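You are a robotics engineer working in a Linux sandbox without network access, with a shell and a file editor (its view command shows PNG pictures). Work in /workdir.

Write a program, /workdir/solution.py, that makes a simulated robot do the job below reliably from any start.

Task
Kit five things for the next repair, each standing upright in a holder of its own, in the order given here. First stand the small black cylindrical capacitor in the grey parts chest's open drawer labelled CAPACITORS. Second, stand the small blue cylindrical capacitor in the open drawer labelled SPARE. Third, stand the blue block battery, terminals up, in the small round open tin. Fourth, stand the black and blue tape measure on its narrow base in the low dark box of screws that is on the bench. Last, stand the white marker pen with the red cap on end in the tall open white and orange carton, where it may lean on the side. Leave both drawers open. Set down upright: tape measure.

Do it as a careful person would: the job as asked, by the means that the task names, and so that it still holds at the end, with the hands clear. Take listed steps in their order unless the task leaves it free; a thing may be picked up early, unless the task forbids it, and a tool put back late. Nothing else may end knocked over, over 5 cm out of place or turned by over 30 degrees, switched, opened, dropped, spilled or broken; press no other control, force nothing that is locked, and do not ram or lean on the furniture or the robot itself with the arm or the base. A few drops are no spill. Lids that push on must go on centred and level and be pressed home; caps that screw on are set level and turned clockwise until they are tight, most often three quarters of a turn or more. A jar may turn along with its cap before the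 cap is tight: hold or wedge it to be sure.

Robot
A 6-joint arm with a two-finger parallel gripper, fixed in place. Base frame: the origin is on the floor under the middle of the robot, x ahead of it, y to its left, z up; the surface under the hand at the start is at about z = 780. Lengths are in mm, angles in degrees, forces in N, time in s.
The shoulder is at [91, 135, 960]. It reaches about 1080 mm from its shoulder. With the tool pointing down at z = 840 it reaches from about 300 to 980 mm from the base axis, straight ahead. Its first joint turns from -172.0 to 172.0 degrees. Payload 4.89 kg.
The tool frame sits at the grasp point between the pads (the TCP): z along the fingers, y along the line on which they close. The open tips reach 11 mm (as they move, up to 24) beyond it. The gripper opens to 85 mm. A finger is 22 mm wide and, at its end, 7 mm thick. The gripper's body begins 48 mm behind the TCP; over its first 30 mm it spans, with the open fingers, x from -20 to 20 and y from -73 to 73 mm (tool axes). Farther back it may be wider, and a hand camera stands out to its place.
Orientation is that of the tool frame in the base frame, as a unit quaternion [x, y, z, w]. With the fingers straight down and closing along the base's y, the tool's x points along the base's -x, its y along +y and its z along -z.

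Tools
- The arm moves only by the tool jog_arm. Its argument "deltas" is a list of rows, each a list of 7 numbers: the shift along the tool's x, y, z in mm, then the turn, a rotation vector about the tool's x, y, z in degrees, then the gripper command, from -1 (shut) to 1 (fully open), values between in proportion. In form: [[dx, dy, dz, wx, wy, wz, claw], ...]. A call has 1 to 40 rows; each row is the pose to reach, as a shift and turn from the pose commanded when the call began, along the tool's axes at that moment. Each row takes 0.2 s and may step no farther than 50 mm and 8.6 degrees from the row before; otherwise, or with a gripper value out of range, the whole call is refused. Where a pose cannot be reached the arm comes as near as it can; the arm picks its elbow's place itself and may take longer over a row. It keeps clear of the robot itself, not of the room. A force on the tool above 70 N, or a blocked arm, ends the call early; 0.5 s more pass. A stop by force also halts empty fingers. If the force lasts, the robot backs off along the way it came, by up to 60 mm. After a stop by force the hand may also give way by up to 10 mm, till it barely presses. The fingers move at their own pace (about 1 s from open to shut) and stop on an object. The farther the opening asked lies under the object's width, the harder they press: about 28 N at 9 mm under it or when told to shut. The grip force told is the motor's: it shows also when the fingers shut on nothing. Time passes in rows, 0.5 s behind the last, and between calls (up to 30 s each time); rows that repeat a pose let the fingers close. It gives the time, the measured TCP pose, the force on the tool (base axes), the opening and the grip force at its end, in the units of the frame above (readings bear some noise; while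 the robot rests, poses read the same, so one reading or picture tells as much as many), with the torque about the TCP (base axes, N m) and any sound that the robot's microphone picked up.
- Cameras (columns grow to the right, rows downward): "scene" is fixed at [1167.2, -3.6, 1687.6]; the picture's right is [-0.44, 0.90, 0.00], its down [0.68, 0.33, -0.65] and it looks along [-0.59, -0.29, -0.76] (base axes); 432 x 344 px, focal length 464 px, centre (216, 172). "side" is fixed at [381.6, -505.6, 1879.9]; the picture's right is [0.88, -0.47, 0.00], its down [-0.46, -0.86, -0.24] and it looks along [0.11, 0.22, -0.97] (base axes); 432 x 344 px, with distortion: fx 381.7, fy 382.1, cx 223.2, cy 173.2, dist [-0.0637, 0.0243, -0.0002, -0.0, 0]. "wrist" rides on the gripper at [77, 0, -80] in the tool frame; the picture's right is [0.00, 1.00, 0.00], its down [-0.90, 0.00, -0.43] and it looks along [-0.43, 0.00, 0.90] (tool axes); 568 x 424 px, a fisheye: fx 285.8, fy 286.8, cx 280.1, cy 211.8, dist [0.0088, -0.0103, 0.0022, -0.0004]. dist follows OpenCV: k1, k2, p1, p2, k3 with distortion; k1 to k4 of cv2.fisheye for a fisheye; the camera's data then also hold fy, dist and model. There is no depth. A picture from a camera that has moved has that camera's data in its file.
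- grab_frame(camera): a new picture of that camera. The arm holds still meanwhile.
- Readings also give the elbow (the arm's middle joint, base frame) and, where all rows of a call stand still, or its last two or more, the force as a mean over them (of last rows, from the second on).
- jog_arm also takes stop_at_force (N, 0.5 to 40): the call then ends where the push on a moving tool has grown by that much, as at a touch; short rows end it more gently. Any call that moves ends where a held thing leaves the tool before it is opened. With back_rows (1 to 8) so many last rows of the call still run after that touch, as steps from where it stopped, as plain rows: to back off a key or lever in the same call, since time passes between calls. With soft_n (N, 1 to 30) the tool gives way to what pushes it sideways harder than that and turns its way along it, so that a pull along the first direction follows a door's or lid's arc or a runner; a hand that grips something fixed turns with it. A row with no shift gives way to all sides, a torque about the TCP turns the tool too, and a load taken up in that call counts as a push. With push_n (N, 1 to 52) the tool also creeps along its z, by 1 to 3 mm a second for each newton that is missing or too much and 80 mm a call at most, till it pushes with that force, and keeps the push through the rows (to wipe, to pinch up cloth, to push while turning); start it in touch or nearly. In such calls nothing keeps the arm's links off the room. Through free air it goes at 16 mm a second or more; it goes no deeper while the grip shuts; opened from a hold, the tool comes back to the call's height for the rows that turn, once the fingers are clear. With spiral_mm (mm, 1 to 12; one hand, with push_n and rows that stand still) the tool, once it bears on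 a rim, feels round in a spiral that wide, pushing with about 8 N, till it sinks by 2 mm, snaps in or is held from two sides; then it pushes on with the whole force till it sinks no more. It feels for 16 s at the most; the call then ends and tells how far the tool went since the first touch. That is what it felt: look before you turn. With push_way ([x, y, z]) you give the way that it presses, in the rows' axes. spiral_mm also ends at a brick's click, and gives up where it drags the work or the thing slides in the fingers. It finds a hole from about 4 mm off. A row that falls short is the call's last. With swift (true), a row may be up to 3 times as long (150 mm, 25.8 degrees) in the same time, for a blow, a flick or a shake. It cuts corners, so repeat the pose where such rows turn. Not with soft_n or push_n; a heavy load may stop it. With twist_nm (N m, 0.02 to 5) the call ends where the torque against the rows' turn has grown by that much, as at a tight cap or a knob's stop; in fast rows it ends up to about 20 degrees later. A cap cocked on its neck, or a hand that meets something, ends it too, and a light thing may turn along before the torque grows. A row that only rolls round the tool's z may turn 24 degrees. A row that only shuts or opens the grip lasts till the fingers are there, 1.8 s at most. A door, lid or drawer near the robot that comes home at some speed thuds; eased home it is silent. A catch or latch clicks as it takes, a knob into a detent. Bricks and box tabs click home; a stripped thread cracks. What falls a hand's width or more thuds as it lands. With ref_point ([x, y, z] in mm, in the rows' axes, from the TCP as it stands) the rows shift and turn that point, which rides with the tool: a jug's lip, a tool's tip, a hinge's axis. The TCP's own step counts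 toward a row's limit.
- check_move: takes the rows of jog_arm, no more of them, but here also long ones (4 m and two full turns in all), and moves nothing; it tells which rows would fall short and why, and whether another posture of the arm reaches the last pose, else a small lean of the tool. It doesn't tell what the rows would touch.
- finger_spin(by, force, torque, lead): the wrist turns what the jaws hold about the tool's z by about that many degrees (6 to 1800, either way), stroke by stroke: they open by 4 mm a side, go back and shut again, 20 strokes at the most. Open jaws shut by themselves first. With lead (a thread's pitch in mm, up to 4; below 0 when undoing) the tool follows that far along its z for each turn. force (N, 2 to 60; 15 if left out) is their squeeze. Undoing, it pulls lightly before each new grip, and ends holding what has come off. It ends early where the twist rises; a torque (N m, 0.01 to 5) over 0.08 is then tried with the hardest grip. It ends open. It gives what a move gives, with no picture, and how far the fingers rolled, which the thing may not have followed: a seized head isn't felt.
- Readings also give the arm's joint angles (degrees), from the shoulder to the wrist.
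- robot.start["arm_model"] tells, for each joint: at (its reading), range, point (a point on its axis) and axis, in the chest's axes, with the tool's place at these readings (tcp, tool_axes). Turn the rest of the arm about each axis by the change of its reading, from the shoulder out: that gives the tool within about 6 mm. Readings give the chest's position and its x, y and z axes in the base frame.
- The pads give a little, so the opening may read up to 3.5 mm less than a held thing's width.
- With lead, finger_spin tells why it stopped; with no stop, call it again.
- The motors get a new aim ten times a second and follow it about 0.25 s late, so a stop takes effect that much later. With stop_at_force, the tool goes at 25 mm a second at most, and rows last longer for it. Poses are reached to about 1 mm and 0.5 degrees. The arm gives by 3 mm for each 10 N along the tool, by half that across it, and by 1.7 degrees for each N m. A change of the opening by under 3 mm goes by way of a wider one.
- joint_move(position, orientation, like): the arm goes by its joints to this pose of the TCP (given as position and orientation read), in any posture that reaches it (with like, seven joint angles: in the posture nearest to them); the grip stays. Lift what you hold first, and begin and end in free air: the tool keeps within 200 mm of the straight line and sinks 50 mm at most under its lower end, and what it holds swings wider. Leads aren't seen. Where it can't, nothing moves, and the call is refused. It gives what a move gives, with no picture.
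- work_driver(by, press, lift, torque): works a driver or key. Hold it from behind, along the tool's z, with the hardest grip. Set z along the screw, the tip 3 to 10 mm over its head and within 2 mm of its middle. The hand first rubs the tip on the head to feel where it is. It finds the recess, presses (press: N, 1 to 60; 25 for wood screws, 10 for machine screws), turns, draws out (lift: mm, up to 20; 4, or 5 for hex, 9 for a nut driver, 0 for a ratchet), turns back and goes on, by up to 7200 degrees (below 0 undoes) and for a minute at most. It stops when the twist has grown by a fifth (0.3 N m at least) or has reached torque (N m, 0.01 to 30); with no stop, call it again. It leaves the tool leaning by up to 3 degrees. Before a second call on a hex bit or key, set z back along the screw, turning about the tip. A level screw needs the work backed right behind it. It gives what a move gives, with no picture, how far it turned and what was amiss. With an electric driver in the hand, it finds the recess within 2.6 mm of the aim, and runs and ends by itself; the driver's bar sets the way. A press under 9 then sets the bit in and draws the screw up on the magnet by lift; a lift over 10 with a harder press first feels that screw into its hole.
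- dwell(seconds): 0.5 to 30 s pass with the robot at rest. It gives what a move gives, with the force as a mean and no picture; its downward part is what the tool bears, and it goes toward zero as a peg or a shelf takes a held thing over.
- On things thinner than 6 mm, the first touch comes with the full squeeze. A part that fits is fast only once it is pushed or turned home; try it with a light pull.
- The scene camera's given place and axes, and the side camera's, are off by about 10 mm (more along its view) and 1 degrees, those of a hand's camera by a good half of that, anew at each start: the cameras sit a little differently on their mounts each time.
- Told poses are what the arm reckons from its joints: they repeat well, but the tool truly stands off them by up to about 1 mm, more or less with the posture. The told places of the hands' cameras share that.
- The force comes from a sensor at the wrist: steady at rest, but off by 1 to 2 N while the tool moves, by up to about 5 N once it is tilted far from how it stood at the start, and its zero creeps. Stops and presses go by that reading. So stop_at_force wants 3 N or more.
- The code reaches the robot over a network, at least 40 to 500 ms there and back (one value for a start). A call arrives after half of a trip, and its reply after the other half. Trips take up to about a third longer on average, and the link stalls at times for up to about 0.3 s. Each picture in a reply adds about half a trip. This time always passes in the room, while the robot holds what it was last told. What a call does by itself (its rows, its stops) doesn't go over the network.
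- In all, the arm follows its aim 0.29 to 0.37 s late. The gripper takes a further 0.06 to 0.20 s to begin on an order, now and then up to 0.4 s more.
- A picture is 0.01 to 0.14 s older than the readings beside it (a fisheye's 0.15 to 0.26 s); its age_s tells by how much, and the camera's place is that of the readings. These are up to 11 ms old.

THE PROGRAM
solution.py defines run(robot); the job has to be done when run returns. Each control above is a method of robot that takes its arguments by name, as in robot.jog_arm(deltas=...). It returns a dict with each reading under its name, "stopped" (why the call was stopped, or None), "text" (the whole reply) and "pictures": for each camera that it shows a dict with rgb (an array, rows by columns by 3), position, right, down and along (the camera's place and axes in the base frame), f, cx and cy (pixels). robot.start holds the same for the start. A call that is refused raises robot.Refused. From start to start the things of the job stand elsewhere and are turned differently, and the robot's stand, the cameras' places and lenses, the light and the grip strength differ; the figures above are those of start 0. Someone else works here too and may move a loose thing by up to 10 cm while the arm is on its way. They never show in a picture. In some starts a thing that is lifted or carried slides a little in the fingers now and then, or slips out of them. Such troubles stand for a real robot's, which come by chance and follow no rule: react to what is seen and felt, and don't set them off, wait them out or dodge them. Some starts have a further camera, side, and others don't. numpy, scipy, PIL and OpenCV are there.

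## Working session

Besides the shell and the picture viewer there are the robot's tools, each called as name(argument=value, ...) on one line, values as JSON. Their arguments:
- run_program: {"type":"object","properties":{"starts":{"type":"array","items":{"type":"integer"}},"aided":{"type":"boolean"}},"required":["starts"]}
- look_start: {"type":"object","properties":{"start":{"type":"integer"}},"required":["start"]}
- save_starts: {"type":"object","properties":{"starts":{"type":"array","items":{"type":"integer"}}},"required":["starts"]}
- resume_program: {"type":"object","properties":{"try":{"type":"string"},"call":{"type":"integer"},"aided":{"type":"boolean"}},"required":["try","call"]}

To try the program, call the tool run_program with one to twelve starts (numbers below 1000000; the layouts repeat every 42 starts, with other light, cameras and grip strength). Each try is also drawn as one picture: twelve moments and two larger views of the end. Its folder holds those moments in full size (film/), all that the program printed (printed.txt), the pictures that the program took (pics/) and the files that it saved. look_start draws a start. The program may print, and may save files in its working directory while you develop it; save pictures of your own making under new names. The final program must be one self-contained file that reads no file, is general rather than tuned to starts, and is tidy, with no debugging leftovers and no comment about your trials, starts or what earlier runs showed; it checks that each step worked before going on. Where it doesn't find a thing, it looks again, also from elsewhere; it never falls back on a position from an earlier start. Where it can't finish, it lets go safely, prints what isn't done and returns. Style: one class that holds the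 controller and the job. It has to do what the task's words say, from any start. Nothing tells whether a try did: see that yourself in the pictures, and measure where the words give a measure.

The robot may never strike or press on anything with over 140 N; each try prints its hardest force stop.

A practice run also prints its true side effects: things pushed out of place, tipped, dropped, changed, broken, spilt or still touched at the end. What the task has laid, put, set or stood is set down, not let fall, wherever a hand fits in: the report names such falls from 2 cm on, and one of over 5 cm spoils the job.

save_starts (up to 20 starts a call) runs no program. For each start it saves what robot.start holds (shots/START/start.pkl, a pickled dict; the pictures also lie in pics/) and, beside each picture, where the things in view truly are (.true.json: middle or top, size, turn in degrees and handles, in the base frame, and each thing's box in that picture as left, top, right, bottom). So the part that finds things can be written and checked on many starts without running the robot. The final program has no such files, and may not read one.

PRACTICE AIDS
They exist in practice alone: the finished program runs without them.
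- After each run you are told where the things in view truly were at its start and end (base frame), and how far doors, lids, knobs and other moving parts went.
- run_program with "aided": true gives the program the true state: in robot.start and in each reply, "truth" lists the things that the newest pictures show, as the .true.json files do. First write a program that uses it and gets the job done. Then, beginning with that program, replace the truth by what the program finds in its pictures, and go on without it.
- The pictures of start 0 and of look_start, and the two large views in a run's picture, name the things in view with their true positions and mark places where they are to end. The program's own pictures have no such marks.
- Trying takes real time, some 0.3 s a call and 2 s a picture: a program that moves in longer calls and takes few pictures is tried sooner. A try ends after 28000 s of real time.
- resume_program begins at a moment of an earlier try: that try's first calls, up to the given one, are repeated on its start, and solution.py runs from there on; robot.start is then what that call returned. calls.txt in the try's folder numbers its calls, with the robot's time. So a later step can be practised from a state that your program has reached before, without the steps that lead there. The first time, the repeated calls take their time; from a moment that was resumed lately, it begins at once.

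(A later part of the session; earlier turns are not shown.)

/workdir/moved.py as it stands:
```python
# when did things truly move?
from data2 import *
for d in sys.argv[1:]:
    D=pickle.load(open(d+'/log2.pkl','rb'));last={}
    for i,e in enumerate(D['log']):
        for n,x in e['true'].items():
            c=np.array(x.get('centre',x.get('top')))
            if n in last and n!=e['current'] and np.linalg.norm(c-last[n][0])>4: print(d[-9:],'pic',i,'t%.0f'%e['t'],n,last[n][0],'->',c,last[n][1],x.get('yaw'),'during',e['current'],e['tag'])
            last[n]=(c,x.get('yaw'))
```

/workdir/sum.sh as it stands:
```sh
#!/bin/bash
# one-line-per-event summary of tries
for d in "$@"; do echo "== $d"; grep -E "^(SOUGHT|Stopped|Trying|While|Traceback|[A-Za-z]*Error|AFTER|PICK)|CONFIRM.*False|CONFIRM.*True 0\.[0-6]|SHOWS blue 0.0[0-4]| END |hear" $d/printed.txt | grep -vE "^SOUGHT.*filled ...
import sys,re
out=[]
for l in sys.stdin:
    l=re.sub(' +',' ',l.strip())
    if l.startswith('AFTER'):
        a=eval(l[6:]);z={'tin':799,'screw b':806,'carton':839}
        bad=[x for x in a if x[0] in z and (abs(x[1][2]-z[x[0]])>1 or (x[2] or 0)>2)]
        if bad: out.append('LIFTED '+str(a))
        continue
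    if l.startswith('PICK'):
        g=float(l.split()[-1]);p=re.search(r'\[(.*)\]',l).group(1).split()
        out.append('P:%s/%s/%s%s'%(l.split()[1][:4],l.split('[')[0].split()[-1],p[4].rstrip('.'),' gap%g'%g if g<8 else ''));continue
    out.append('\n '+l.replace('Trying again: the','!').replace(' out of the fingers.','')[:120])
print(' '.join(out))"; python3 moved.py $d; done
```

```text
truly, at the start (base frame, mm): capacitor middle [374.0, -423.0, 798.0], turned 144.0 degrees; capacitors drawer top [729.0, -572.0, 900.0], turned -135.0 degrees; capacitor middle [434.0, -312.0, 798.0], turned 133.0 degrees; spare drawer top [594.0, -707.0, 900.0], turned -135.0 degrees; block battery middle [469.0, -128.0, 804.0], turned 108.0 degrees; small tin middle [450.0, -374.0, 799.0], turned -58.0 degrees; tape measure middle [537.0, -96.0, 813.0], turned -173.0 degrees; box of wood screws middle [523.0, -257.0, 806.0], turned 19.0 degrees; marker pen middle [746.0, -36.0, 789.0], turned 22.0 degrees; light bulb box middle [646.0, -136.0, 839.0], turned -51.0 degrees; wooden stand middle [1846.0, 626.0, 415.0], turned -76.0 degrees; paint brush middle [441.0, -575.0, 787.0], turned -47.0 degrees; mobile phone middle [612.0, -505.0, 784.0], turned 150.0 degrees; charging plug middle [652.0, -436.0, 784.0], turned 150.0 degrees
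truly, at the end (base frame, mm): capacitor middle [723.0, -567.0, 919.0], turned 145.0 degrees; capacitors drawer top [729.0, -572.0, 900.0], turned -135.0 degrees; capacitor middle [588.0, -701.0, 919.0], turned -146.0 degrees; spare drawer top [594.0, -707.0, 900.0], turned -135.0 degrees; block battery middle [451.0, -373.0, 806.0], turned 123.0 degrees; small tin middle [451.0, -373.0, 799.0], turned -59.0 degrees; tape measure middle [523.0, -256.0, 816.0], turned -161.0 degrees; box of wood screws middle [523.0, -257.0, 806.0], turned 19.0 degrees; marker pen middle [644.0, -138.0, 850.0], turned -145.0 degrees; light bulb box middle [646.0, -136.0, 839.0], turned -51.0 degrees; wooden stand middle [1846.0, 626.0, 415.0], turned -76.0 degrees; air gun hose middle [863.0, -235.0, 811.0]; iron cord middle [807.0, -327.0, 788.0]; charging plug middle [652.0, -436.0, 784.0], turned 150.0 degrees; right bench drawer middle [535.0, -287.0, 666.0], slid to 0.0 (shut 0.0, open 300.0); mobile phone middle [612.0, -505.0, 784.0], turned 150.0 degrees
truly, parts that move: air heat knob turns from 0 (shut) to 270 (open) degrees: 0 at the start, 0 to 0 on the way, 0 at the end; air flow knob turns from 0 (shut) to 270 (open) degrees: 135 at the start, 135 to 135 on the way, 135 at the end; iron heat knob turns from 0 (shut) to 270 (open) degrees: 0 at the start, 0 to 0 on the way, 0 at the end; iron switch turns from -12 (shut) to 12 (open) degrees: -12 at the start, -12 to -12 on the way, -12 at the end; alcohol spray bottle trigger turns from 0 (shut) to 20 (open) degrees: -0 at the start, -0 to -0 on the way, -0 at the end; right bench drawer slides from 0 (shut) to 300 (open) mm: 0 at the start, 0 to 0 on the way, 0 at the end; capacitors drawer slides from 0 (shut) to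 105 (open) mm: 105 at the start, 104.9 to 105 on the way, 104.9 at the end; spare drawer slides from 0 (shut) to 105 (open) mm: 105 at the start, 105 to 105 on the way, 105 at the end







































































































































































































































































































































































































































































































































































































































































































































































































































































































































































































































































































































































































































































































































































































































































































































































































































































































































































































































































































































































































































































































































































































































































































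


























































































































































































































































































.

start 9: the program ran to its end; ended at 355 s after 157 calls; force stops 0; side effects: none; picture: runs/017_start9/film.png
truly, at the start (base frame, mm): capacitor middle [444.0, -140.0, 798.0], turned -119.0 degrees; capacitors drawer top [729.0, -572.0, 900.0], turned -135.0 degrees; capacitor middle [434.0, -317.0, 798.0], turned -85.0 degrees; spare drawer top [594.0, -707.0, 900.0], turned -135.0 degrees; block battery middle [547.0, -369.0, 804.0], turned 44.0 degrees; small tin middle [369.0, -270.0, 799.0], turned -84.0 degrees; tape measure middle [618.0, 0.0, 813.0], turned -43.0 degrees; box of wood screws middle [603.0, -294.0, 806.0], turned 116.0 degrees; marker pen middle [557.0, -139.0, 789.0], turned 81.0 degrees; light bulb box middle [812.0, -35.0, 839.0], turned 138.0 degrees; wooden stand middle [1846.0, 626.0, 415.0], turned -76.0 degrees
truly, at the end (base frame, mm): capacitor middle [725.0, -567.0, 919.0], turned -118.0 degrees; capacitors drawer top [729.0, -572.0, 900.0], turned -135.0 degrees; spare drawer top [594.0, -707.0, 900.0], turned -135.0 degrees; block battery middle [368.0, -269.0, 806.0], turned 44.0 degrees; small tin middle [369.0, -270.0, 799.0], turned -85.0 degrees; tape measure middle [603.0, -293.0, 816.0], turned -65.0 degrees; box of wood screws middle [603.0, -294.0, 806.0], turned 116.0 degrees; marker pen middle [816.0, -36.0, 850.0], turned 50.0 degrees; light bulb box middle [812.0, -35.0, 839.0], turned 138.0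 degrees; tin lid middle [884.0, 36.0, 785.0], turned -135.0 degrees; air gun hose middle [863.0, -235.0, 811.0]; air heat knob middle [1027.0, -198.0, 848.0], turned to 0.0 degrees (shut 0.0, open 270.0); air flow knob middle [1007.0, -243.0, 848.0], turned to 135.0 degrees (shut 0.0, open 270.0); air switch middle [1023.0, -229.0, 809.0], turned to -12.0 degrees (shut -12.0, open 12.0); board wire middle [1118.0, -93.0, 792.0]; board wire middle [1122.0, -102.0, 792.0]
truly, parts that move: air heat knob turns from 0 (shut) to 270 (open) degrees: 0 at the start, 0 to 0 on the way, 0 at the end; air flow knob turns from 0 (shut) to 270 (open) degrees: 135 at the start, 135 to 135 on the way, 135 at the end; iron heat knob turns from 0 (shut) to 270 (open) degrees: 0 at the start, 0 to 0 on the way, 0 at the end; alcohol spray bottle trigger turns from 0 (shut) to 20 (open) degrees: -0 at the start, -0 to -0 on the way, -0 at the end; capacitors drawer slides from 0 (shut) to 105 (open) mm: 105 at the start, 105 to 105 on the way, 105 at the end; spare drawer slides from 0 (shut) to 105 (open) mm: 105 at the start, 104.9 to 105 on the way, 105 at the end; cells drawer slides from 0 (shut) to 105 (open) mm: 0 at the start, 0 to 0 on the way, 0 at the end; diodes drawer slides from 0 (shut) to 105 (open) mm: 0 at the start, 0 to 0 on the way, 0 at the end






























































































































































































































































































































































































































































































































































































































































































































































































































































































































































































































































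



































































































































































































































































































































































































































































































































































































































































































































































































































































































































































































































































































































































































































































































































































































































































































































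.

start 10: the program ran to its end; ended at 398 s after 192 calls; force stops 0; side effects: none; picture: runs/017_start10/film.png
truly, at the start (base frame, mm): capacitor middle [389.0, -260.0, 798.0], turned 41.0 degrees; capacitors drawer top [764.0, -537.0, 900.0], turned -135.0 degrees; capacitor middle [423.0, -206.0, 798.0], turned 161.0 degrees; spare drawer top [629.0, -672.0, 900.0], turned -135.0 degrees; block battery middle [623.0, 32.0, 804.0], turned 17.0 degrees; small tin middle [543.0, -355.0, 799.0], turned -2.0 degrees; tape measure middle [522.0, -76.0, 813.0], turned -74.0 degrees; box of wood screws middle [589.0, -235.0, 806.0], turned 107.0 degrees; marker pen middle [769.0, 144.0, 789.0], turned 162.0 degrees; light bulb box middle [627.0, -113.0, 839.0], turned 25.0 degrees; wooden stand middle [1882.0, 661.0, 415.0], turned -76.0 degrees; paint brush middle [475.0, -539.0, 787.0], turned -47.0 degrees
truly, at the end (base frame, mm): capacitor middle [757.0, -533.0, 919.0], turned 60.0 degrees; capacitors drawer top [764.0, -537.0, 900.0], turned -135.0 degrees; spare drawer top [629.0, -672.0, 900.0], turned -135.0 degrees; block battery middle [543.0, -356.0, 806.0], turned 14.0 degrees; small tin middle [543.0, -355.0, 799.0], turned -2.0 degrees; tape measure middle [588.0, -235.0, 816.0], turned -73.0 degrees; box of wood screws middle [589.0, -235.0, 806.0], turned 107.0 degrees; marker pen middle [626.0, -113.0, 850.0], turned 85.0 degrees; light bulb box middle [627.0, -113.0, 839.0], turned 25.0 degrees; wooden stand middle [1882.0, 661.0, 415.0], turned -76.0 degrees; charging plug middle [687.0, -401.0, 784.0], turned 150.0 degrees; iron cord middle [843.0, -292.0, 788.0]; air gun hose middle [898.0, -200.0, 811.0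]; mobile phone middle [647.0, -470.0, 784.0], turned 150.0 degrees; alcohol spray bottle trigger middle [954.0, -388.0, 960.0], turned to -0.0 degrees (shut 0.0, open 20.0); tin lid middle [919.0, 71.0, 785.0], turned -135.0 degrees
truly, parts that move: air heat knob turns from 0 (shut) to 270 (open) degrees: 0 at the start, 0 to 0 on the way, 0 at the end; air flow knob turns from 0 (shut) to 270 (open) degrees: 135 at the start, 135 to 135 on the way, 135 at the end; iron heat knob turns from 0 (shut) to 270 (open) degrees: 0 at the start, 0 to 0 on the way, 0 at the end; alcohol spray bottle trigger turns from 0 (shut) to 20 (open) degrees: -0 at the start, -0 to -0 on the way, -0 at the end; right bench drawer slides from 0 (shut) to 300 (open) mm: 0 at the start, 0 to 0 on the way, 0 at the end; capacitors drawer slides from 0 (shut) to 105 (open) mm: 105 at the start, 104.9 to 105 on the way, 104.9 at the end; spare drawer slides from 0 (shut) to 105 (open) mm: 105 at the start, 104.9 to 105 on the way, 104.9 at the end; cells drawer slides from 0 (shut) to 105 (open) mm: 0 at the start, 0 to 0 on the way, 0 at the end





































































































































































































































































































































































































































































































































































































































































































































































































































































































































































































































































































































































































































































































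




























































































































































































































































































































































































































































































































































































































































































































































































































































































































































































































































































































































































































































































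.

start 12: the program ran to its end; ended at 625 s after 240 calls; force stops 0; side effects: none; picture: runs/017_start12/film.png
truly, at the start (base frame, mm): capacitor middle [319.0, -278.0, 798.0], turned -83.0 degrees; capacitors drawer top [729.0, -572.0, 900.0], turned -135.0 degrees; capacitor middle [231.0, -349.0, 798.0], turned -24.0 degrees; spare drawer top [594.0, -707.0, 900.0], turned -135.0 degrees; block battery middle [327.0, -340.0, 804.0], turned -22.0 degrees; small tin middle [557.0, -389.0, 799.0], turned 28.0 degrees; tape measure middle [547.0, -69.0, 813.0], turned 86.0 degrees; box of wood screws middle [528.0, -210.0, 806.0], turned 59.0 degrees; marker pen middle [783.0, 100.0, 789.0], turned -35.0 degrees; light bulb box middle [635.0, -288.0, 839.0], turned -29.0 degrees; wooden stand middle [1846.0, 626.0, 415.0], turned -76.0 degrees; charging plug middle [652.0, -436.0, 784.0], turned 150.0 degrees; mobile phone middle [612.0, -505.0, 784.0], turned 150.0 degrees; capacitors drawer middle [739.0, -583.0, 913.0], slid to 105.0 (shut 0.0, open 105.0); iron cord middle [807.0, -327.0, 788.0]
truly, at the end (base frame, mm): capacitor middle [723.0, -567.0, 919.0], turned -16.0 degrees; capacitors drawer top [729.0, -572.0, 900.0], turned -135.0 degrees; capacitor middle [588.0, -702.0, 919.0], turned -33.0 degrees; spare drawer top [594.0, -707.0, 900.0], turned -135.0 degrees; block battery middle [558.0, -388.0, 806.0], turned -26.0 degrees; small tin middle [558.0, -388.0, 799.0], turned 28.0 degrees; tape measure middle [529.0, -208.0, 816.0], turned 59.0 degrees; box of wood screws middle [528.0, -210.0, 806.0], turned 59.0 degrees; marker pen middle [634.0, -287.0, 850.0], turned 58.0 degrees; light bulb box middle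 [635.0, -288.0, 839.0], turned -29.0 degrees; wooden stand middle [1846.0, 626.0, 415.0], turned -76.0 degrees; charging plug middle [652.0, -436.0, 784.0], turned 150.0 degrees; mobile phone middle [612.0, -505.0, 784.0], turned 150.0 degrees; iron cord middle [807.0, -327.0, 788.0]; capacitors drawer middle [739.0, -583.0, 913.0], slid to 105.0 (shut 0.0, open 105.0); air gun hose middle [863.0, -235.0, 811.0]
truly, parts that move: capacitors drawer slides from 0 (shut) to 105 (open) mm: 105 at the start, 105 to 105 on the way, 105 at the end; air heat knob turns from 0 (shut) to 270 (open) degrees: 0 at the start, 0 to 0 on the way, 0 at the end; air flow knob turns from 0 (shut) to 270 (open) degrees: 135 at the start, 135 to 135 on the way, 135 at the end; iron heat knob turns from 0 (shut) to 270 (open) degrees: 0 at the start, 0 to 0 on the way, 0 at the end; air switch turns from -12 (shut) to 12 (open) degrees: -12 at the start, -12 to -12 on the way, -12 at the end; alcohol spray bottle trigger turns from 0 (shut) to 20 (open) degrees: -0 at the start, -0 to -0 on the way, -0 at the end; right bench drawer slides from 0 (shut) to 300 (open) mm: 0 at the start, 0 to 0 on the way, 0 at the end; spare drawer slides from 0 (shut) to 105 (open) mm: 105 at the start, 105 to 105 on the way, 105 at the end











































































































































































































































































































































































































































































































































































































































































































































































































































































































































































































































































































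






















































































































































































































































































































































































































































































































































































































































































































































































































































































































































































































































































































































































































































































































































































































































































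.

start 14: the program ran to its end; ended at 545 s after 249 calls; force stops 0; side effects: none; picture: runs/017_start14/film.png
truly, at the start (base frame, mm): capacitor middle [562.0, -282.0, 798.0], turned -18.0 degrees; capacitors drawer top [729.0, -572.0, 900.0], turned -135.0 degrees; capacitor middle [240.0, -329.0, 798.0], turned -59.0 degrees; spare drawer top [594.0, -707.0, 900.0], turned -135.0 degrees; block battery middle [593.0, -340.0, 804.0], turned 13.0 degrees; small tin middle [502.0, -454.0, 799.0], turned 80.0 degrees; tape measure middle [639.0, -276.0, 813.0], turned 105.0 degrees; box of wood screws middle [473.0, -316.0, 806.0], turned 170.0 degrees; marker pen middle [791.0, 21.0, 789.0], turned 154.0 degrees; light bulb box middle [691.0, -36.0, 839.0], turned -71.0 degrees; wooden stand middle [1846.0, 626.0, 415.0], turned -76.0 degrees
truly, at the end (base frame, mm): capacitor middle [724.0, -566.0, 919.0], turned 60.0 degrees; capacitors drawer top [729.0, -572.0, 900.0], turned -135.0 degrees; capacitor middle [588.0, -703.0, 919.0], turned -60.0 degrees; spare drawer top [594.0, -707.0, 900.0], turned -135.0 degrees; block battery middle [502.0, -453.0, 806.0], turned 15.0 degrees; small tin middle [502.0, -453.0, 799.0], turned 80.0 degrees; tape measure middle [471.0, -315.0, 816.0], turned 168.0 degrees; box of wood screws middle [473.0, -316.0, 806.0], turned 170.0 degrees; marker pen middle [692.0, -40.0, 850.0], turned 112.0 degrees; light bulb box middle [691.0, -36.0, 839.0], turned -71.0 degrees; wooden stand middle [1846.0, 626.0, 415.0], turned -76.0 degrees; air gun hose middle [863.0, -235.0, 811.0]; tin lid middle [884.0, 36.0, 785.0], turned -135.0 degrees; iron cord middle [807.0, -327.0, 788.0];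 air flow knob middle [1007.0, -243.0, 848.0], turned to 135.0 degrees (shut 0.0, open 270.0); right bench drawer middle [535.0, -287.0, 666.0], slid to 0.0 (shut 0.0, open 300.0)
truly, parts that move: air heat knob turns from 0 (shut) to 270 (open) degrees: 0 at the start, 0 to 0 on the way, 0 at the end; air flow knob turns from 0 (shut) to 270 (open) degrees: 135 at the start, 135 to 135 on the way, 135 at the end; iron heat knob turns from 0 (shut) to 270 (open) degrees: 0 at the start, 0 to 0 on the way, 0 at the end; air switch turns from -12 (shut) to 12 (open) degrees: -12 at the start, -12 to -12 on the way, -12 at the end; alcohol spray bottle trigger turns from 0 (shut) to 20 (open) degrees: -0 at the start, -0 to -0 on the way, -0 at the end; right bench drawer slides from 0 (shut) to 300 (open) mm: 0 at the start, 0 to 0 on the way, 0 at the end; capacitors drawer slides from 0 (shut) to 105 (open) mm: 105 at the start, 105 to 105 on the way, 105 at the end; spare drawer slides from 0 (shut) to 105 (open) mm: 105 at the start, 105 to 105 on the way, 105 at the end
























































































































































































































































































































































































































































































































































































































































































































































































































































































































































































































































































































































































































































































































































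









































































































































































































































































































































































































































































































































































































































































































































































































































































































































































































































































































































































































































.

start 15: the program ran to its end; ended at 338 s after 152 calls; force stops 0; side effects: none; picture: runs/017_start15/film.png
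truly, at the start (base frame, mm): capacitor middle [597.0, -170.0, 798.0], turned 155.0 degrees; capacitors drawer top [799.0, -572.0, 900.0], turned -135.0 degrees; capacitor middle [366.0, -438.0, 798.0], turned -129.0 degrees; spare drawer top [665.0, -707.0, 900.0], turned -135.0 degrees; block battery middle [700.0, -235.0, 804.0], turned 60.0 degrees; small tin middle [536.0, -485.0, 799.0], turned 24.0 degrees; tape measure middle [651.0, -91.0, 813.0], turned -34.0 degrees; box of wood screws middle [633.0, -348.0, 806.0], turned -118.0 degrees; marker pen middle [814.0, 9.0, 789.0], turned 138.0 degrees; light bulb box middle [526.0, -228.0, 839.0], turned -33.0 degrees
truly, at the end (base frame, mm): capacitor middle [793.0, -567.0, 919.0], turned -175.0 degrees; capacitors drawer top [799.0, -572.0, 900.0], turned -135.0 degrees; capacitor middle [660.0, -702.0, 919.0], turned -128.0 degrees; spare drawer top [665.0, -707.0, 900.0], turned -135.0 degrees; block battery middle [535.0, -485.0, 806.0], turned 56.0 degrees; small tin middle [536.0, -485.0, 799.0], turned 24.0 degrees; tape measure middle [632.0, -347.0, 816.0], turned -120.0 degrees; box of wood screws middle [632.0, -348.0, 806.0], turned -118.0 degrees; marker pen middle [530.0, -230.0, 850.0], turned 60.0 degrees; light bulb box middle [526.0, -228.0, 839.0], turned -33.0 degrees; charging plug middle [722.0, -436.0, 784.0], turned 150.0 degrees; mobile phone middle [682.0, -505.0, 784.0], turned 150.0 degrees; iron cord middle [878.0, -327.0, 788.0]; air gun hose middle [934.0, -235.0, 811.0]; paint brush middle [509.0, -572.0, 787.0], turned -47.0 degrees
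truly, parts that move: air heat knob turns from 0 (shut) to 270 (open) degrees: 0 at the start, 0 to 0 on the way, 0 at the end; air flow knob turns from 0 (shut) to 270 (open) degrees: 135 at the start, 135 to 135 on the way, 135 at the end; iron heat knob turns from 0 (shut) to 270 (open) degrees: 0 at the start, 0 to 0 on the way, 0 at the end; alcohol spray bottle trigger turns from 0 (shut) to 20 (open) degrees: -0 at the start, -0 to -0 on the way, -0 at the end; right bench drawer slides from 0 (shut) to 300 (open) mm: 0 at the start, 0 to 0 on the way, 0 at the end; capacitors drawer slides from 0 (shut) to 105 (open) mm: 105 at the start, 104.9 to 105 on the way, 104.9 at the end; spare drawer slides from 0 (shut) to 105 (open) mm: 105 at the start, 104.9 to 105 on the way, 104.9 at the end; cells drawer slides from 0 (shut) to 105 (open) mm: 0 at the start, 0 to 0 on the way, 0 at the end















































































































































































































































































































































































































































































































































































































































































































































































































































































































































































































































































































































































































































































































































































































































































































































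


















































































































































































































































































































































































































































































































































































































































































































































































































































































































































































































































.

start 16: the program ran to its end; ended at 386 s after 176 calls; force stops 0; side effects: none; picture: runs/017_start16/film.png
truly, at the start (base frame, mm): capacitor middle [557.0, -71.0, 798.0], turned 38.0 degrees; capacitors drawer top [729.0, -502.0, 900.0], turned -135.0 degrees; capacitor middle [344.0, -180.0, 798.0], turned -57.0 degrees; spare drawer top [594.0, -637.0, 900.0], turned -135.0 degrees; block battery middle [422.0, -85.0, 804.0], turned -12.0 degrees; small tin middle [581.0, -310.0, 799.0], turned 65.0 degrees; tape measure middle [700.0, 32.0, 813.0], turned 137.0 degrees; box of wood screws middle [441.0, -325.0, 806.0], turned 167.0 degrees; marker pen middle [752.0, 164.0, 789.0], turned 73.0 degrees; light bulb box middle [488.0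, -161.0, 839.0], turned -93.0 degrees; wooden stand middle [1846.0, 697.0, 415.0], turned -76.0 degrees
truly, at the end (base frame, mm): capacitor middle [723.0, -497.0, 919.0], turned 58.0 degrees; capacitors drawer top [729.0, -502.0, 900.0], turned -135.0 degrees; capacitor middle [589.0, -631.0, 919.0], turned -59.0 degrees; spare drawer top [594.0, -637.0, 900.0], turned -135.0 degrees; block battery middle [581.0, -311.0, 806.0], turned -16.0 degrees; small tin middle [581.0, -310.0, 799.0], turned 65.0 degrees; tape measure middle [441.0, -326.0, 816.0], turned 168.0 degrees; box of wood screws middle [441.0, -325.0, 806.0], turned 167.0 degrees; marker pen middle [489.0, -169.0, 850.0], turned -97.0 degrees; light bulb box middle [488.0, -161.0, 839.0], turned -93.0 degrees; wooden stand middle [1846.0, 697.0, 415.0], turned -76.0 degrees; right bench drawer middle [535.0, -216.0, 666.0], slid to 0.0 (shut 0.0, open 300.0); charging plug middle [652.0, -365.0, 784.0], turned 150.0 degrees; mobile phone middle [612.0, -435.0, 784.0], turned 150.0 degrees; paint brush middle [465.0, -528.0, 787.0], turned -47.0 degrees; iron cord middle [807.0, -256.0, 788.0]
truly, parts that move: air heat knob turns from 0 (shut) to 270 (open) degrees: 0 at the start, 0 to 0 on the way, 0 at the end; air flow knob turns from 0 (shut) to 270 (open) degrees: 135 at the start, 135 to 135 on the way, 135 at the end; iron heat knob turns from 0 (shut) to 270 (open) degrees: 0 at the start, 0 to 0 on the way, 0 at the end; alcohol spray bottle trigger turns from 0 (shut) to 20 (open) degrees: -0 at the start, -0 to -0 on the way, -0 at the end; right bench drawer slides from 0 (shut) to 300 (open) mm: 0 at the start, 0 to 0 on the way, 0 at the end; capacitors drawer slides from 0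 (shut) to 105 (open) mm: 105 at the start, 105 to 105 on the way, 105 at the end; spare drawer slides from 0 (shut) to 105 (open) mm: 105 at the start, 104.9 to 105 on the way, 104.9 at the end; cells drawer slides from 0 (shut) to 105 (open) mm: 0 at the start, 0 to 0 on the way, 0 at the end
























































































































































































































































































































































































































































































































































































































































































































































































































































































































































































































































































































































































































































































































































































































































































































































































































































































































































































































































































































































































































































































































































































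









































































































































































































































































































































































































.

start 17: the program ran to its end; ended at 422 s after 194 calls; force stops 0; side effects: none; picture: runs/017_start17/film.png
truly, at the start (base frame, mm): capacitor middle [443.0, -172.0, 798.0], turned -39.0 degrees; capacitors drawer top [764.0, -537.0, 900.0], turned -135.0 degrees; capacitor middle [476.0, -378.0, 798.0], turned -19.0 degrees; spare drawer top [629.0, -672.0, 900.0], turned -135.0 degrees; block battery middle [617.0, -133.0, 804.0], turned 173.0 degrees; small tin middle [551.0, -149.0, 799.0], turned -116.0 degrees; tape measure middle [726.0, 29.0, 813.0], turned -67.0 degrees; box of wood screws middle [615.0, -274.0, 806.0], turned -72.0 degrees; marker pen middle [838.0, 142.0, 789.0], turned -11.0 degrees; light bulb box middle [866.0, -40.0, 839.0], turned -54.0 degrees; wooden stand middle [1882.0, 661.0, 415.0], turned -76.0 degrees; paint brush middle [555.0, -548.0, 787.0], turned -47.0 degrees
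truly, at the end (base frame, mm): capacitor middle [758.0, -532.0, 919.0], turned -31.0 degrees; capacitors drawer top [764.0, -537.0, 900.0], turned -135.0 degrees; capacitor middle [621.0, -667.0, 919.0], turned -19.0 degrees; spare drawer top [629.0, -672.0, 900.0], turned -135.0 degrees; block battery middle [551.0, -148.0, 806.0], turned 174.0 degrees; small tin middle [551.0, -149.0, 799.0], turned -117.0 degrees; tape measure middle [616.0, -274.0, 816.0], turned -72.0 degrees; box of wood screws middle [615.0, -273.0, 806.0], turned -72.0 degrees; marker pen middle [867.0, -40.0, 850.0], turned -59.0 degrees; light bulb box middle [866.0, -40.0, 839.0], turned -54.0 degrees; tin lid middle [919.0, 71.0, 785.0], turned -135.0 degrees; air gun hose middle [898.0, -200.0, 811.0]; air heat knob middle [1063.0, -163.0, 848.0], turned to 0.0 degrees (shut 0.0, open 270.0); air flow knob middle [1042.0, -208.0, 848.0], turned to 135.0 degrees (shut 0.0, open 270.0); air switch middle [1058.0, -194.0, 809.0], turned to -12.0 degrees (shut -12.0, open 12.0); iron heat knob middle [1021.0, -254.0, 848.0], turned to 0.0 degrees (shut 0.0, open 270.0)
truly, parts that move: air heat knob turns from 0 (shut) to 270 (open) degrees: 0 at the start, 0 to 0 on the way, 0 at the end; air flow knob turns from 0 (shut) to 270 (open) degrees: 135 at the start, 135 to 135 on the way, 135 at the end; iron heat knob turns from 0 (shut) to 270 (open) degrees: 0 at the start, 0 to 0 on the way, 0 at the end; air switch turns from -12 (shut) to 12 (open) degrees: -12 at the start, -12 to -12 on the way, -12 at the end; alcohol spray bottle trigger turns from 0 (shut) to 20 (open) degrees: -0 at the start, -0 to -0 on the way, -0 at the end; right bench drawer slides from 0 (shut) to 300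 (open) mm: 0 at the start, 0 to 0 on the way, 0 at the end; capacitors drawer slides from 0 (shut) to 105 (open) mm: 105 at the start, 104.9 to 105 on the way, 104.9 at the end; spare drawer slides from 0 (shut) to 105 (open) mm: 105 at the start, 105 to 105 on the way, 105 at the end

































































































































































































































































































































































































































































































































































































































































































































































































































































































































































































































































































































































































































































































































































































































































































































































































































































































































































































































































































































































































































































































































































































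
































































































































































































































































































































































































.
```

```bash
cd /workdir && ./sum.sh runs/017_start{3,7,8,9,10,12,14,15,16,17} | cut -c1-170
```

```text
== runs/017_start3
P:blac/up/0 P:blue/up/0 
 SOUGHT screw box up [ 374.1 -394. 780. 46.4] 0.91 ERR [0.1 1. ] 0.4 tilt 0 [374.0, -395.0, 806.0] 
 ! screw box seemed to have moved. 
 SOUGHT blue capacitor up [ 377.5 -496.6 780. -46. ] 0.84 ERR [-0.5 -1.6] 0.0 tilt 0 [378.0, -495.0, 798.0] P:blue/up/0 P:batt/up/0 P:tape/up/0 
 ! tape measure slipped 
 SOUGHT tape measure side [ 397.4 -192.8 780. -42.4] 0.92 ERR [ 0.4 -0.8] -86.4 tilt 90 [397.0, -192.0, 796.0] P:tape/side/-52 
 CONFIRM tape measure True 0.65 by [-1. 0. -3.6] ERR [-0.6 -0.8] -90.0 tilt 90 
 CONFIRM tape measure True 0.68 by [ 0.8 -0.2 0. ] ERR [ 0.1 -1. ] -90.0 tilt 90 
 SOUGHT tape measure up [ 457.5 -284.6 780. 32.9] 0.94 ERR [ 0.5 -0.6] 2.9 tilt 1 [457.0, -284.0, 813.0] P:tape/up/0 P:mark/side/0 P:mark/side/-38 
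 ! marker slipped 
 SOUGHT marker side [718.7 83.4 780. -29.2] 0.97 ERR [ 0.7 -0.6] -0.2 tilt 36 [718.0, 84.0, 790.0] P:mark/side/-38
== runs/017_start7
P:blac/up/0 
 ! black capacitor slipped 
 SOUGHT black capacitor up [ 409.1 -270.5 780. -45.5] 0.91 ERR [-0.9 -0.5] 0.0 tilt 0 [410.0, -270.0, 798.0] P:blac/up/0 P:blue/up/0 P:batt/up/0 gap5.1 P:tape/up/0 
 ! tape measure did not come down on its place. 
 ! tape measure did not come down on its place. 
 ! tape measure did not come down on its place. 
 ! tape measure did not come down on its place. 
 ! tape measure did not come down on its place. 
 ! tape measure did not come down on its place. 
 ! tape measure did not come down on its place. 
 ! tape measure did not come down on its place. 
 ! tape measure did not come down on its place. 
 ! tape measure did not come down on its place. 
 ! tape measure did not come down on its place. 
 ! tape measure did not come down on its place. 
 ! tape measure did not come down on its place. 
 ! tape measure did not come down on its place. 
 ! tape measure did not come down on its place. 
 ! tape measure did not come down on its place. 
 ! tape measure did not come down on its place. 
 ! tape measure did not come down on its place. 
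 ! tape measure did not come down on its place. 
 ! tape measure did not come down on its place. 
 Stopped: the tape measure would not go in. Not done: tape measure in screw box; marker in carton. 
 While withdrawing: the tape measure did not come down on its place. 
 While withdrawing: the tape measure did not come down on its place.
17_start7 pic 53 t536 screw box [ 486. -227.  806.] -> [ 377. -326.  806.] 45.0 50.0 during tape measure put_down
17_start7 pic 54 t544 screw box [ 377. -326.  806.] -> [ 318. -281.  806.] 50.0 60.0 during tape measure put_down
== runs/017_start8
P:blac/up/0 P:blue/up/5 P:batt/up/0 P:batt/up/0 P:tape/up/0 P:mark/side/0 P:mark/side/-38
== runs/017_start9
P:blac/up/0 P:blue/up/5 P:batt/up/0 P:tape/up/0 P:mark/side/-45
== runs/017_start10
P:blac/up/5 P:blue/up/0 
 ! blue capacitor slipped 
 SOUGHT blue capacitor up [ 446.4 -294.3 780. -45. ] 0.97 ERR [ 0.4 -0.3] 0.0 tilt 0 [446.0, -294.0, 798.0] P:blue/up/0 P:batt/up/0 P:tape/up/0 P:mark/side/0 
 ! fingers did not close on the marker. 
 SOUGHT marker side [852.4 169.2 780. 157.9] 0.88 ERR [-0.6 0.2] -0.1 tilt 36 [853.0, 169.0, 790.0] P:mark/side/-45 
 SOUGHT carton filled [ 628.3 -114.1 780. 24.7] 0.69 ERR [ 1.3 -1.1] -0.3 tilt 0 [627.0, -113.0, 839.0]
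== runs/017_start12
P:blac/up/0 
 ! black capacitor slipped 
 END black capacitor side 1 0.71 
 END black capacitor side -1 0.46 
 SOUGHT black capacitor side [ 438.8 -373.6 780. 181.3] 1.00 ERR [4.8 0.4] -89.7 tilt 90 [434.0, -374.0, 788.0] P:blac/side/-52 gap3.7 
 SOUGHT blue capacitor up [ 230.5 -348.1 780. -45.5] 0.96 ERR [-0.5 0.9] 0.0 tilt 0 [231.0, -349.0, 798.0] 
 ! blue capacitor seemed to have moved. 
 END black capacitor side 1 0.74 
 END black capacitor side -1 0.45 
 SOUGHT black capacitor side [ 438.8 -373.6 780. 181.3] 1.00 ERR [4.8 0.4] -89.7 tilt 90 [434.0, -374.0, 788.0] P:blac/side/-52 gap3.7 
 SOUGHT black capacitor up [ 416.6 -400.4 780. -45.5] 1.00 ERR [-0.4 -0.4] 0.0 tilt 0 [417.0, -400.0, 798.0] P:blac/up/0 P:blue/up/5 P:batt/up/0 P:tape/up/0 
 SHOWS blue 0.048 P:mark/side/-45
== runs/017_start14
P:blac/up/0 
 SOUGHT carton up [693.1 -35.7 780. 19.1] 0.61 ERR [2.1 0.3] 0.1 tilt 0 [691.0, -36.0, 839.0] 
 ! carton seemed to have moved. 
 SOUGHT black capacitor up [ 563.8 -282.6 780. -45. ] 0.99 ERR [ 1.8 -0.6] 0.0 tilt 0 [562.0, -282.0, 798.0] P:blac/up/0 P:blue/up/5 P:batt/up/0 P:tape/up/0 
 ! tape measure slipped 
 SOUGHT tape measure up [ 643.8 -273.8 780. 113.7] 0.72 ERR [2.8 1.2] 7.7 tilt 1 [641.0, -275.0, 813.0] P:tape/up/0 P:mark/side/0 
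 SOUGHT carton up [693.3 -36. 780. 20.4] 0.62 ERR [ 2.3 -0. ] 1.4 tilt 0 [691.0, -36.0, 839.0] 
 ! carton seemed to have moved. 
 SOUGHT marker side [792. 20.4 780. 153.6] 0.91 ERR [ 1. -0.6] -0.4 tilt 0 [791.0, 21.0, 789.0] P:mark/side/0 
 CONFIRM marker True 0.46 by [ 1.5 -0.6 0.1] ERR [ 2.5 -1.2] -0.3 tilt 0 P:mark/side/-45 
 SOUGHT carton filled [693.1 -35.8 780. 19. ] 0.58 ERR [2.1 0.2] -0.0 tilt 0 [691.0, -36.0, 839.0]
== runs/017_start15
P:blac/up/15 P:blue/up/15 P:batt/up/0 P:tape/up/0 P:mark/side/-45
== runs/017_start16
P:blac/up/0 P:blue/up/0 P:batt/up/0 P:tape/up/0 
 ! tape measure slipped 
 SOUGHT tape measure up [709.3 41.5 780. -33.1] 0.73 ERR [1.3 1.5] 10.9 tilt 1 [708.0, 40.0, 813.0] P:tape/up/0 P:mark/side/-45
== runs/017_start17
P:blac/up/5 
 ! black capacitor slipped 
 SOUGHT black capacitor up [ 475.5 -237.8 780. -45.5] 0.98 ERR [-0.5 -0.8] 0.0 tilt 0 [476.0, -237.0, 798.0] P:blac/up/5 P:blue/up/0 P:batt/up/0 P:tape/up/0 P:mark/side/0
 SOUGHT carton filled [867. -40.4 780. -54.7] 0.62 ERR [ 1. -0.4] -0.7 tilt 0 [866.0, -40.0, 839.0]
```

```bash
cd /workdir && grep -v '^$' runs/017_start7/printed.txt | awk '/PICK tape/{f=1} f' | cut -c1-190 | sed -n 14,75p
```

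```text
  BEST tape measure up [494. -74.  56.] 0.77 old 0.93
  CONFIRM tape measure True 0.77 by [0. 0. 0.] ERR [-0.8 -0.1] 0.0 tilt 1
    t280.1 pick move [ 494.2  -74.1  894.7 -122.9    0.    -0.1] off [-0.  -0.1  0.1] F [-0.2, 0.1, 0.2] w 52.0  
    t283.2 pick creep [ 494.   -74.2  844.3 -123.     0.    -0.1] off [-0.2 -0.  -0.3] F [-0.3, 0.3, 0.5] w 52.0  
    t285.3 pick set_grip [ 494.1  -74.2  844.2 -123.1    0.    -0.1] off [ 0.  -0.1 -0.1] F [0.6, 0.3, 0.7] w 32.0  
    t287.4 pick move [ 494.   -74.2  868.8 -123.1    0.1   -0.1] off [-0.1  0.1 -0.3] F [0.5, 0.2, -2.8] w 32.0  
    t293.6 carry move [ 484.6 -228.6  974.3 -135.5    0.1    0.1] off [0.6 0.  0. ] F [0.3, 0.6, -2.2] w 32.0  
    t295.1 expect move [ 484.9 -228.6  974.2 -135.5    0.1    0.1] off [ 0.3  0.1 -0. ] F [0.1, 0.5, -2.1] w 32.0  
  PIC 33 expect
  WATCH 
  SEE screw box 1 up [ 485. -226.   44.] 0.58 | up [ 477. -235.   46.] 0.55 | up [ 486. -236.   59.] 0.45
  BEST screw box up [ 485. -226.   44.] 0.58 old 0.92
  CONFIRM screw box True 0.92 by [ 0.6  2.5 -0.5] ERR [-1.2  1. ] -1.0 tilt 0
LOWER tape measure [ 484.6 -226.2  846.7 -136.     0.     0. ]
    t297.4 lower move [ 484.8 -226.2  974.3 -136.     0.1    0.1] off [ 0.1 -0.1  0.1] F [0.1, 0.4, -2.0] w 32.0  
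    t302.8 lower creep [ 484.9 -226.9  871.3 -136.     0.2    0.2] off [ 0.1 -0.7 10.6] F [-0.1, 0.1, -2.3] w 32.0 stopped in row 23: the force on the tool changed b 
Trying again: the tape measure did not come down on its place.
    t304.9 stow creep [ 484.9 -226.4  901.5 -136.     0.2    0.2] off [0.1 0.5 0.2] F [0.1, 0.1, -2.8] w 32.0  
    t307.6 carry move [ 484.7 -226.   918.4 -136.    -0.1   -0.1] off [0.1 0.2 0.1] F [-0.2, -0.1, -2.8] w 32.0  
    t309.1 expect move [ 484.8 -225.8  918.4 -136.    -0.1   -0.2] off [0.  0.1 0. ] F [-0.2, -0.1, -3.2] w 32.0  
  PIC 34 expect
  WATCH 
  SEE screw box 1 up [ 476. -237.   46.] 0.53 | up [ 490. -227.   53.] 0.50 | up [ 484. -224.   39.] 0.49
  BEST screw box up [ 476. -237.   46.] 0.53 old 0.64
  CONFIRM screw box True 0.92 by [ 0.4 -1.   0.9] ERR [-0.8  0. ] -0.2 tilt 0
LOWER tape measure [ 485.  -227.2  846.7 -135.2    0.     0. ]
    t311.4 lower move [ 484.7 -227.1  918.3 -135.3   -0.2    0.2] off [-0.4  0.1 -0. ] F [0.1, 0.8, -2.5] w 32.0  
    t314.6 lower creep [ 485.  -227.3  871.2 -135.4   -0.4    0.3] off [ 0.3 -0.2 10.5] F [-0.1, 0.3, -2.6] w 32.0 stopped in row 12: the force on the tool changed b 
Trying again: the tape measure did not come down on its place.
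    t316.7 stow creep [ 485.  -227.2  901.  -135.4   -0.4    0.3] off [ 0.   0.1 -0.2] F [-0.1, 0.1, -2.5] w 32.0  
    t319.4 carry move [ 484.9 -227.3  918.1 -135.1    0.1   -0.1] off [-0.2 -0.2 -0.2] F [-0.3, 1.0, -2.8] w 32.0  
    t320.9 expect move [ 484.8 -227.4  918.  -135.     0.2   -0.2] off [-0.1 -0.1 -0.1] F [-0.1, 0.9, -2.9] w 32.0  
  PIC 35 expect
  WATCH 
  SEE screw box 1 up [ 488. -227.   50.] 0.51 | up [ 516. -227.  -46.] 0.41 | up [ 505. -207.   46.] 0.40
  BEST screw box up [ 488. -227.   50.] 0.51 old 0.82
  CONFIRM screw box True 0.91 by [0. 0. 0.] ERR [-0.8  0. ] -0.2 tilt 0
LOWER tape measure [ 485.  -227.2  846.7 -135.2    0.     0. ]
    t323.1 lower move [ 485.2 -227.   918.1 -135.1   -0.1   -0. ] off [0.1 0.1 0.1] F [-0.3, 0.5, -2.9] w 32.0  
    t326.4 lower creep [ 484.9 -227.4  871.1 -135.    -0.2   -0.1] off [-0.3 -0.4 10.4] F [-0.4, 0.2, -2.3] w 32.0 stopped in row 12: the force on the tool changed b 
Trying again: the tape measure did not come down on its place.
    t328.5 stow creep [ 484.9 -227.2  901.  -135.    -0.2   -0.1] off [-0.   0.2 -0.1] F [0.0, 0.2, -2.8] w 32.0  
    t331.3 carry move [ 484.9 -227.1  918.  -135.3    0.2    0. ] off [-0.1  0.1 -0.2] F [0.3, 0.1, -2.5] w 32.0  
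    t332.8 expect move [ 484.9 -227.   917.9 -135.3    0.4    0.1] off [-0.1  0.  -0.1] F [0.3, 0.2, -2.5] w 32.0  
  PIC 36 expect
  WATCH 
  SEE screw box 1 up [ 488. -227.   50.] 0.47 | up [ 516. -227.  -47.] 0.44 | up [ 493. -219.   46.] 0.39
  BEST screw box up [ 488. -227.   50.] 0.47 old 0.81
  CONFIRM screw box True 0.94 by [0. 0. 0.] ERR [-0.8  0. ] -0.2 tilt 0
LOWER tape measure [ 485.  -227.2  846.7 -135.2    0.     0. ]
    t335.0 lower move [ 484.9 -227.1  918.  -135.3   -0.1    0.2] off [-0.1  0.   0.1] F [0.4, 0.3, -2.2] w 32.0  
    t338.2 lower creep [ 485.2 -227.5  871.3 -135.4   -0.1    0.3] off [ 0.3 -0.4 10.6] F [0.3, 0.7, -2.9] w 32.0 stopped in row 12: the force on the tool changed b 
Trying again: the tape measure did not come down on its place.
    t340.4 stow creep [ 485.2 -227.4  901.5 -135.4   -0.1    0.3] off [0.  0.1 0.2] F [-0.1, 0.3, -3.0] w 32.0  
    t343.1 carry move [ 485.1 -227.1  918.  -135.1   -0.1   -0.1] off [ 0.   0.  -0.3] F [0.0, 0.4, -3.2] w 32.0  
    t344.7 expect move [ 485.1 -227.1  917.8 -135.    -0.2   -0.2] off [ 0.   0.  -0.1] F [-0.3, 0.4, -3.3] w 32.0  
  PIC 37 expect
  WATCH 
  SEE screw box 1 up [ 487. -227.   50.] 0.52 | up [ 515. -228.  133.] 0.42 | up [ 483. -242.   57.] 0.39
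  BEST screw box up [ 487. -227.   50.] 0.52 old 0.83
  CONFIRM screw box True 0.90 by [0. 0. 0.] ERR [-0.8  0. ] -0.2 tilt 0
LOWER tape measure [ 485.  -227.2  846.7 -135.2    0.     0. ]
```

```bash
cd /workdir && python3 data2.py runs/017_start7 3 1.1 31-34 53-54; grep -v '^$' runs/017_start7/printed.txt | tail -32 | cut -c1-180 | grep -vE "SEE|WATCH"; grep -h -A3 "LOWER tape" runs/01[67]*/printed.txt | grep "lower creep" | awk '{print $0}' | cut -c1-130 | awk 'NR%2==0' | head -8
```

```text
    t520.9 carry move [ 485.  -227.   918.1 -135.6    0.1   -0. ] off [ 0.1  0.1 -0.2] F [-0.2, 0.6, -2.4] w 32.0  
    t522.4 expect move [ 485.  -227.   918.  -135.7    0.1   -0. ] off [ 0.1  0.1 -0.1] F [-0.1, 0.6, -2.5] w 32.0  
  PIC 52 expect
  BEST screw box up [ 487. -227.   50.] 0.53 old 0.82
  CONFIRM screw box True 0.93 by [0.  0.  0.3] ERR [-0.9  0. ] -0.1 tilt 0
LOWER tape measure [ 484.9 -227.2  846.7 -135.1    0.     0. ]
    t524.6 lower move [ 484.4 -227.4  917.9 -134.9    0.1   -0. ] off [-0.4 -0.2 -0. ] F [0.3, 0.9, -2.2] w 32.0  
    t527.8 lower creep [ 484.5 -227.3  871.1 -134.8    0.1    0. ] off [ 0.1  0.1 10.4] F [-0.1, 0.4, -2.0] w 32.0 stopped in row 12: the force on the tool changed b 
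Trying again: the tape measure did not come down on its place.
    t529.9 stow creep [ 484.4 -227.2  901.  -134.8    0.2    0. ] off [-0.1  0.1 -0.1] F [0.5, 0.6, -2.3] w 32.0  
Stopped: the tape measure would not go in. Not done: tape measure in screw box; marker in carton.
    t535.5 carry move [ 355.2 -338.8  908.  -120.1    0.    -0.1] off [ 0.1 -0.1 -0.2] F [2.3, 0.2, -2.2] w 32.0  
  PIC 53 put_down
LOWER tape measure [ 355.  -338.7  844.2 -120.     0.     0. ]
    t537.5 lower move [ 355.2 -338.8  907.9 -120.1    0.    -0.1] off [ 0.1 -0.1 -0.1] F [2.1, 0.2, -2.0] w 32.0  
    t540.0 lower creep [ 355.1 -338.2  877.3 -119.8    0.1    0.2] off [-0.1  0.6 19.1] F [0.2, 0.6, -1.9] w 32.0 stopped in row 8: the force on the tool changed by 
While withdrawing: the tape measure did not come down on its place.
    t544.5 carry move [ 298.8 -281.8  905.1 -119.9   -0.    -0. ] off [-0.2 -0.1 -0.2] F [1.3, 0.1, -3.0] w 32.0  
  PIC 54 put_down
LOWER tape measure [ 299.  -281.7  844.2 -120.     0.     0. ]
    t546.4 lower move [ 298.8 -281.8  905.  -119.9   -0.1    0.1] off [-0.2 -0.1 -0. ] F [1.3, 0.1, -2.5] w 32.0  
    t548.9 lower creep [ 298.9 -281.7  877.2 -119.9   -0.2    0.1] off [ 0.1  0.1 19. ] F [0.3, 0.5, -2.1] w 32.0 stopped in row 8: the force on the tool changed by 
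While withdrawing: the tape measure did not come down on its place.
    t550.1 withdraw creep [ 299.1 -281.9  877.2 -119.7   -0.2    0.1] off [ 0.2 -0.2 97.2] F [0.3, 0.4, -2.6] w 32.0 stopped in row 2: the force on the tool changed by 
    t552.0 withdraw set_grip [ 299.1 -281.9  877.2 -120.    -0.2    0.1] off [0. 0. 0.] F [-0.2, 0.5, 0.2] w 39.3  
    t554.3 travel move [ 298.9 -281.9  947.9 -120.1   -0.2    0.1] off [-0.2  0.  -0.1] F [0.0, 0.8, 0.2] w 39.3  
cpu 28.356774859
.
    t277.6 lower creep [ 530.6 -215.3  848.2  -45.6   -0.    -0.1] off [-0.6 -0.4  9. ] F [0.3, 1.4, -2.4] w 32.0 stopped in row 1
    t249.0 lower creep [ 507.8 -258.2  848.    50.6   -0.     0.1] off [-0.1 -0.1  8.9] F [0.1, 0.7, -2.4] w 32.0 stopped in row 1
    t238.0 lower creep [ 523.3 -229.2  847.9   25.1    0.    -0.2] off [ 0.  -0.   8.7] F [-0.5, -0.6, -1.7] w 32.0 stopped in row
    t569.3 lower creep [ 424.  -304.5  851.9  -43.4    0.3    0. ] off [-0.5  0.1 12.5] F [-0.1, -0.1, -2.7] w 32.0 stopped in row
    t325.6 lower creep [ 373.2 -393.5  847.5 -134.4   -0.    -0.3] off [-0.2 -0.1  8.5] F [0.7, -0.2, -2.0] w 32.0 stopped in row 
    t235.1 lower creep [ 534.  -333.1  847.6   30.1    0.3   -0.1] off [ 0.4 -0.1  8.7] F [0.2, -0.7, -2.0] w 31.9 stopped in row 
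    t258.4 lower creep [ 647.6 -282.4  853.5   48.4    0.     0.3] off [-0.1 -0.4 14.3] F [0.5, -0.3, -1.8] w 32.0 stopped in row 
    t232.7 lower creep [ 597.9 -173.5  848.    68.6   -0.    -0. ] off [ 0.2 -0.1  8.8] F [0.5, 0.3, -2.5] w 31.9 stopped in row 1
```

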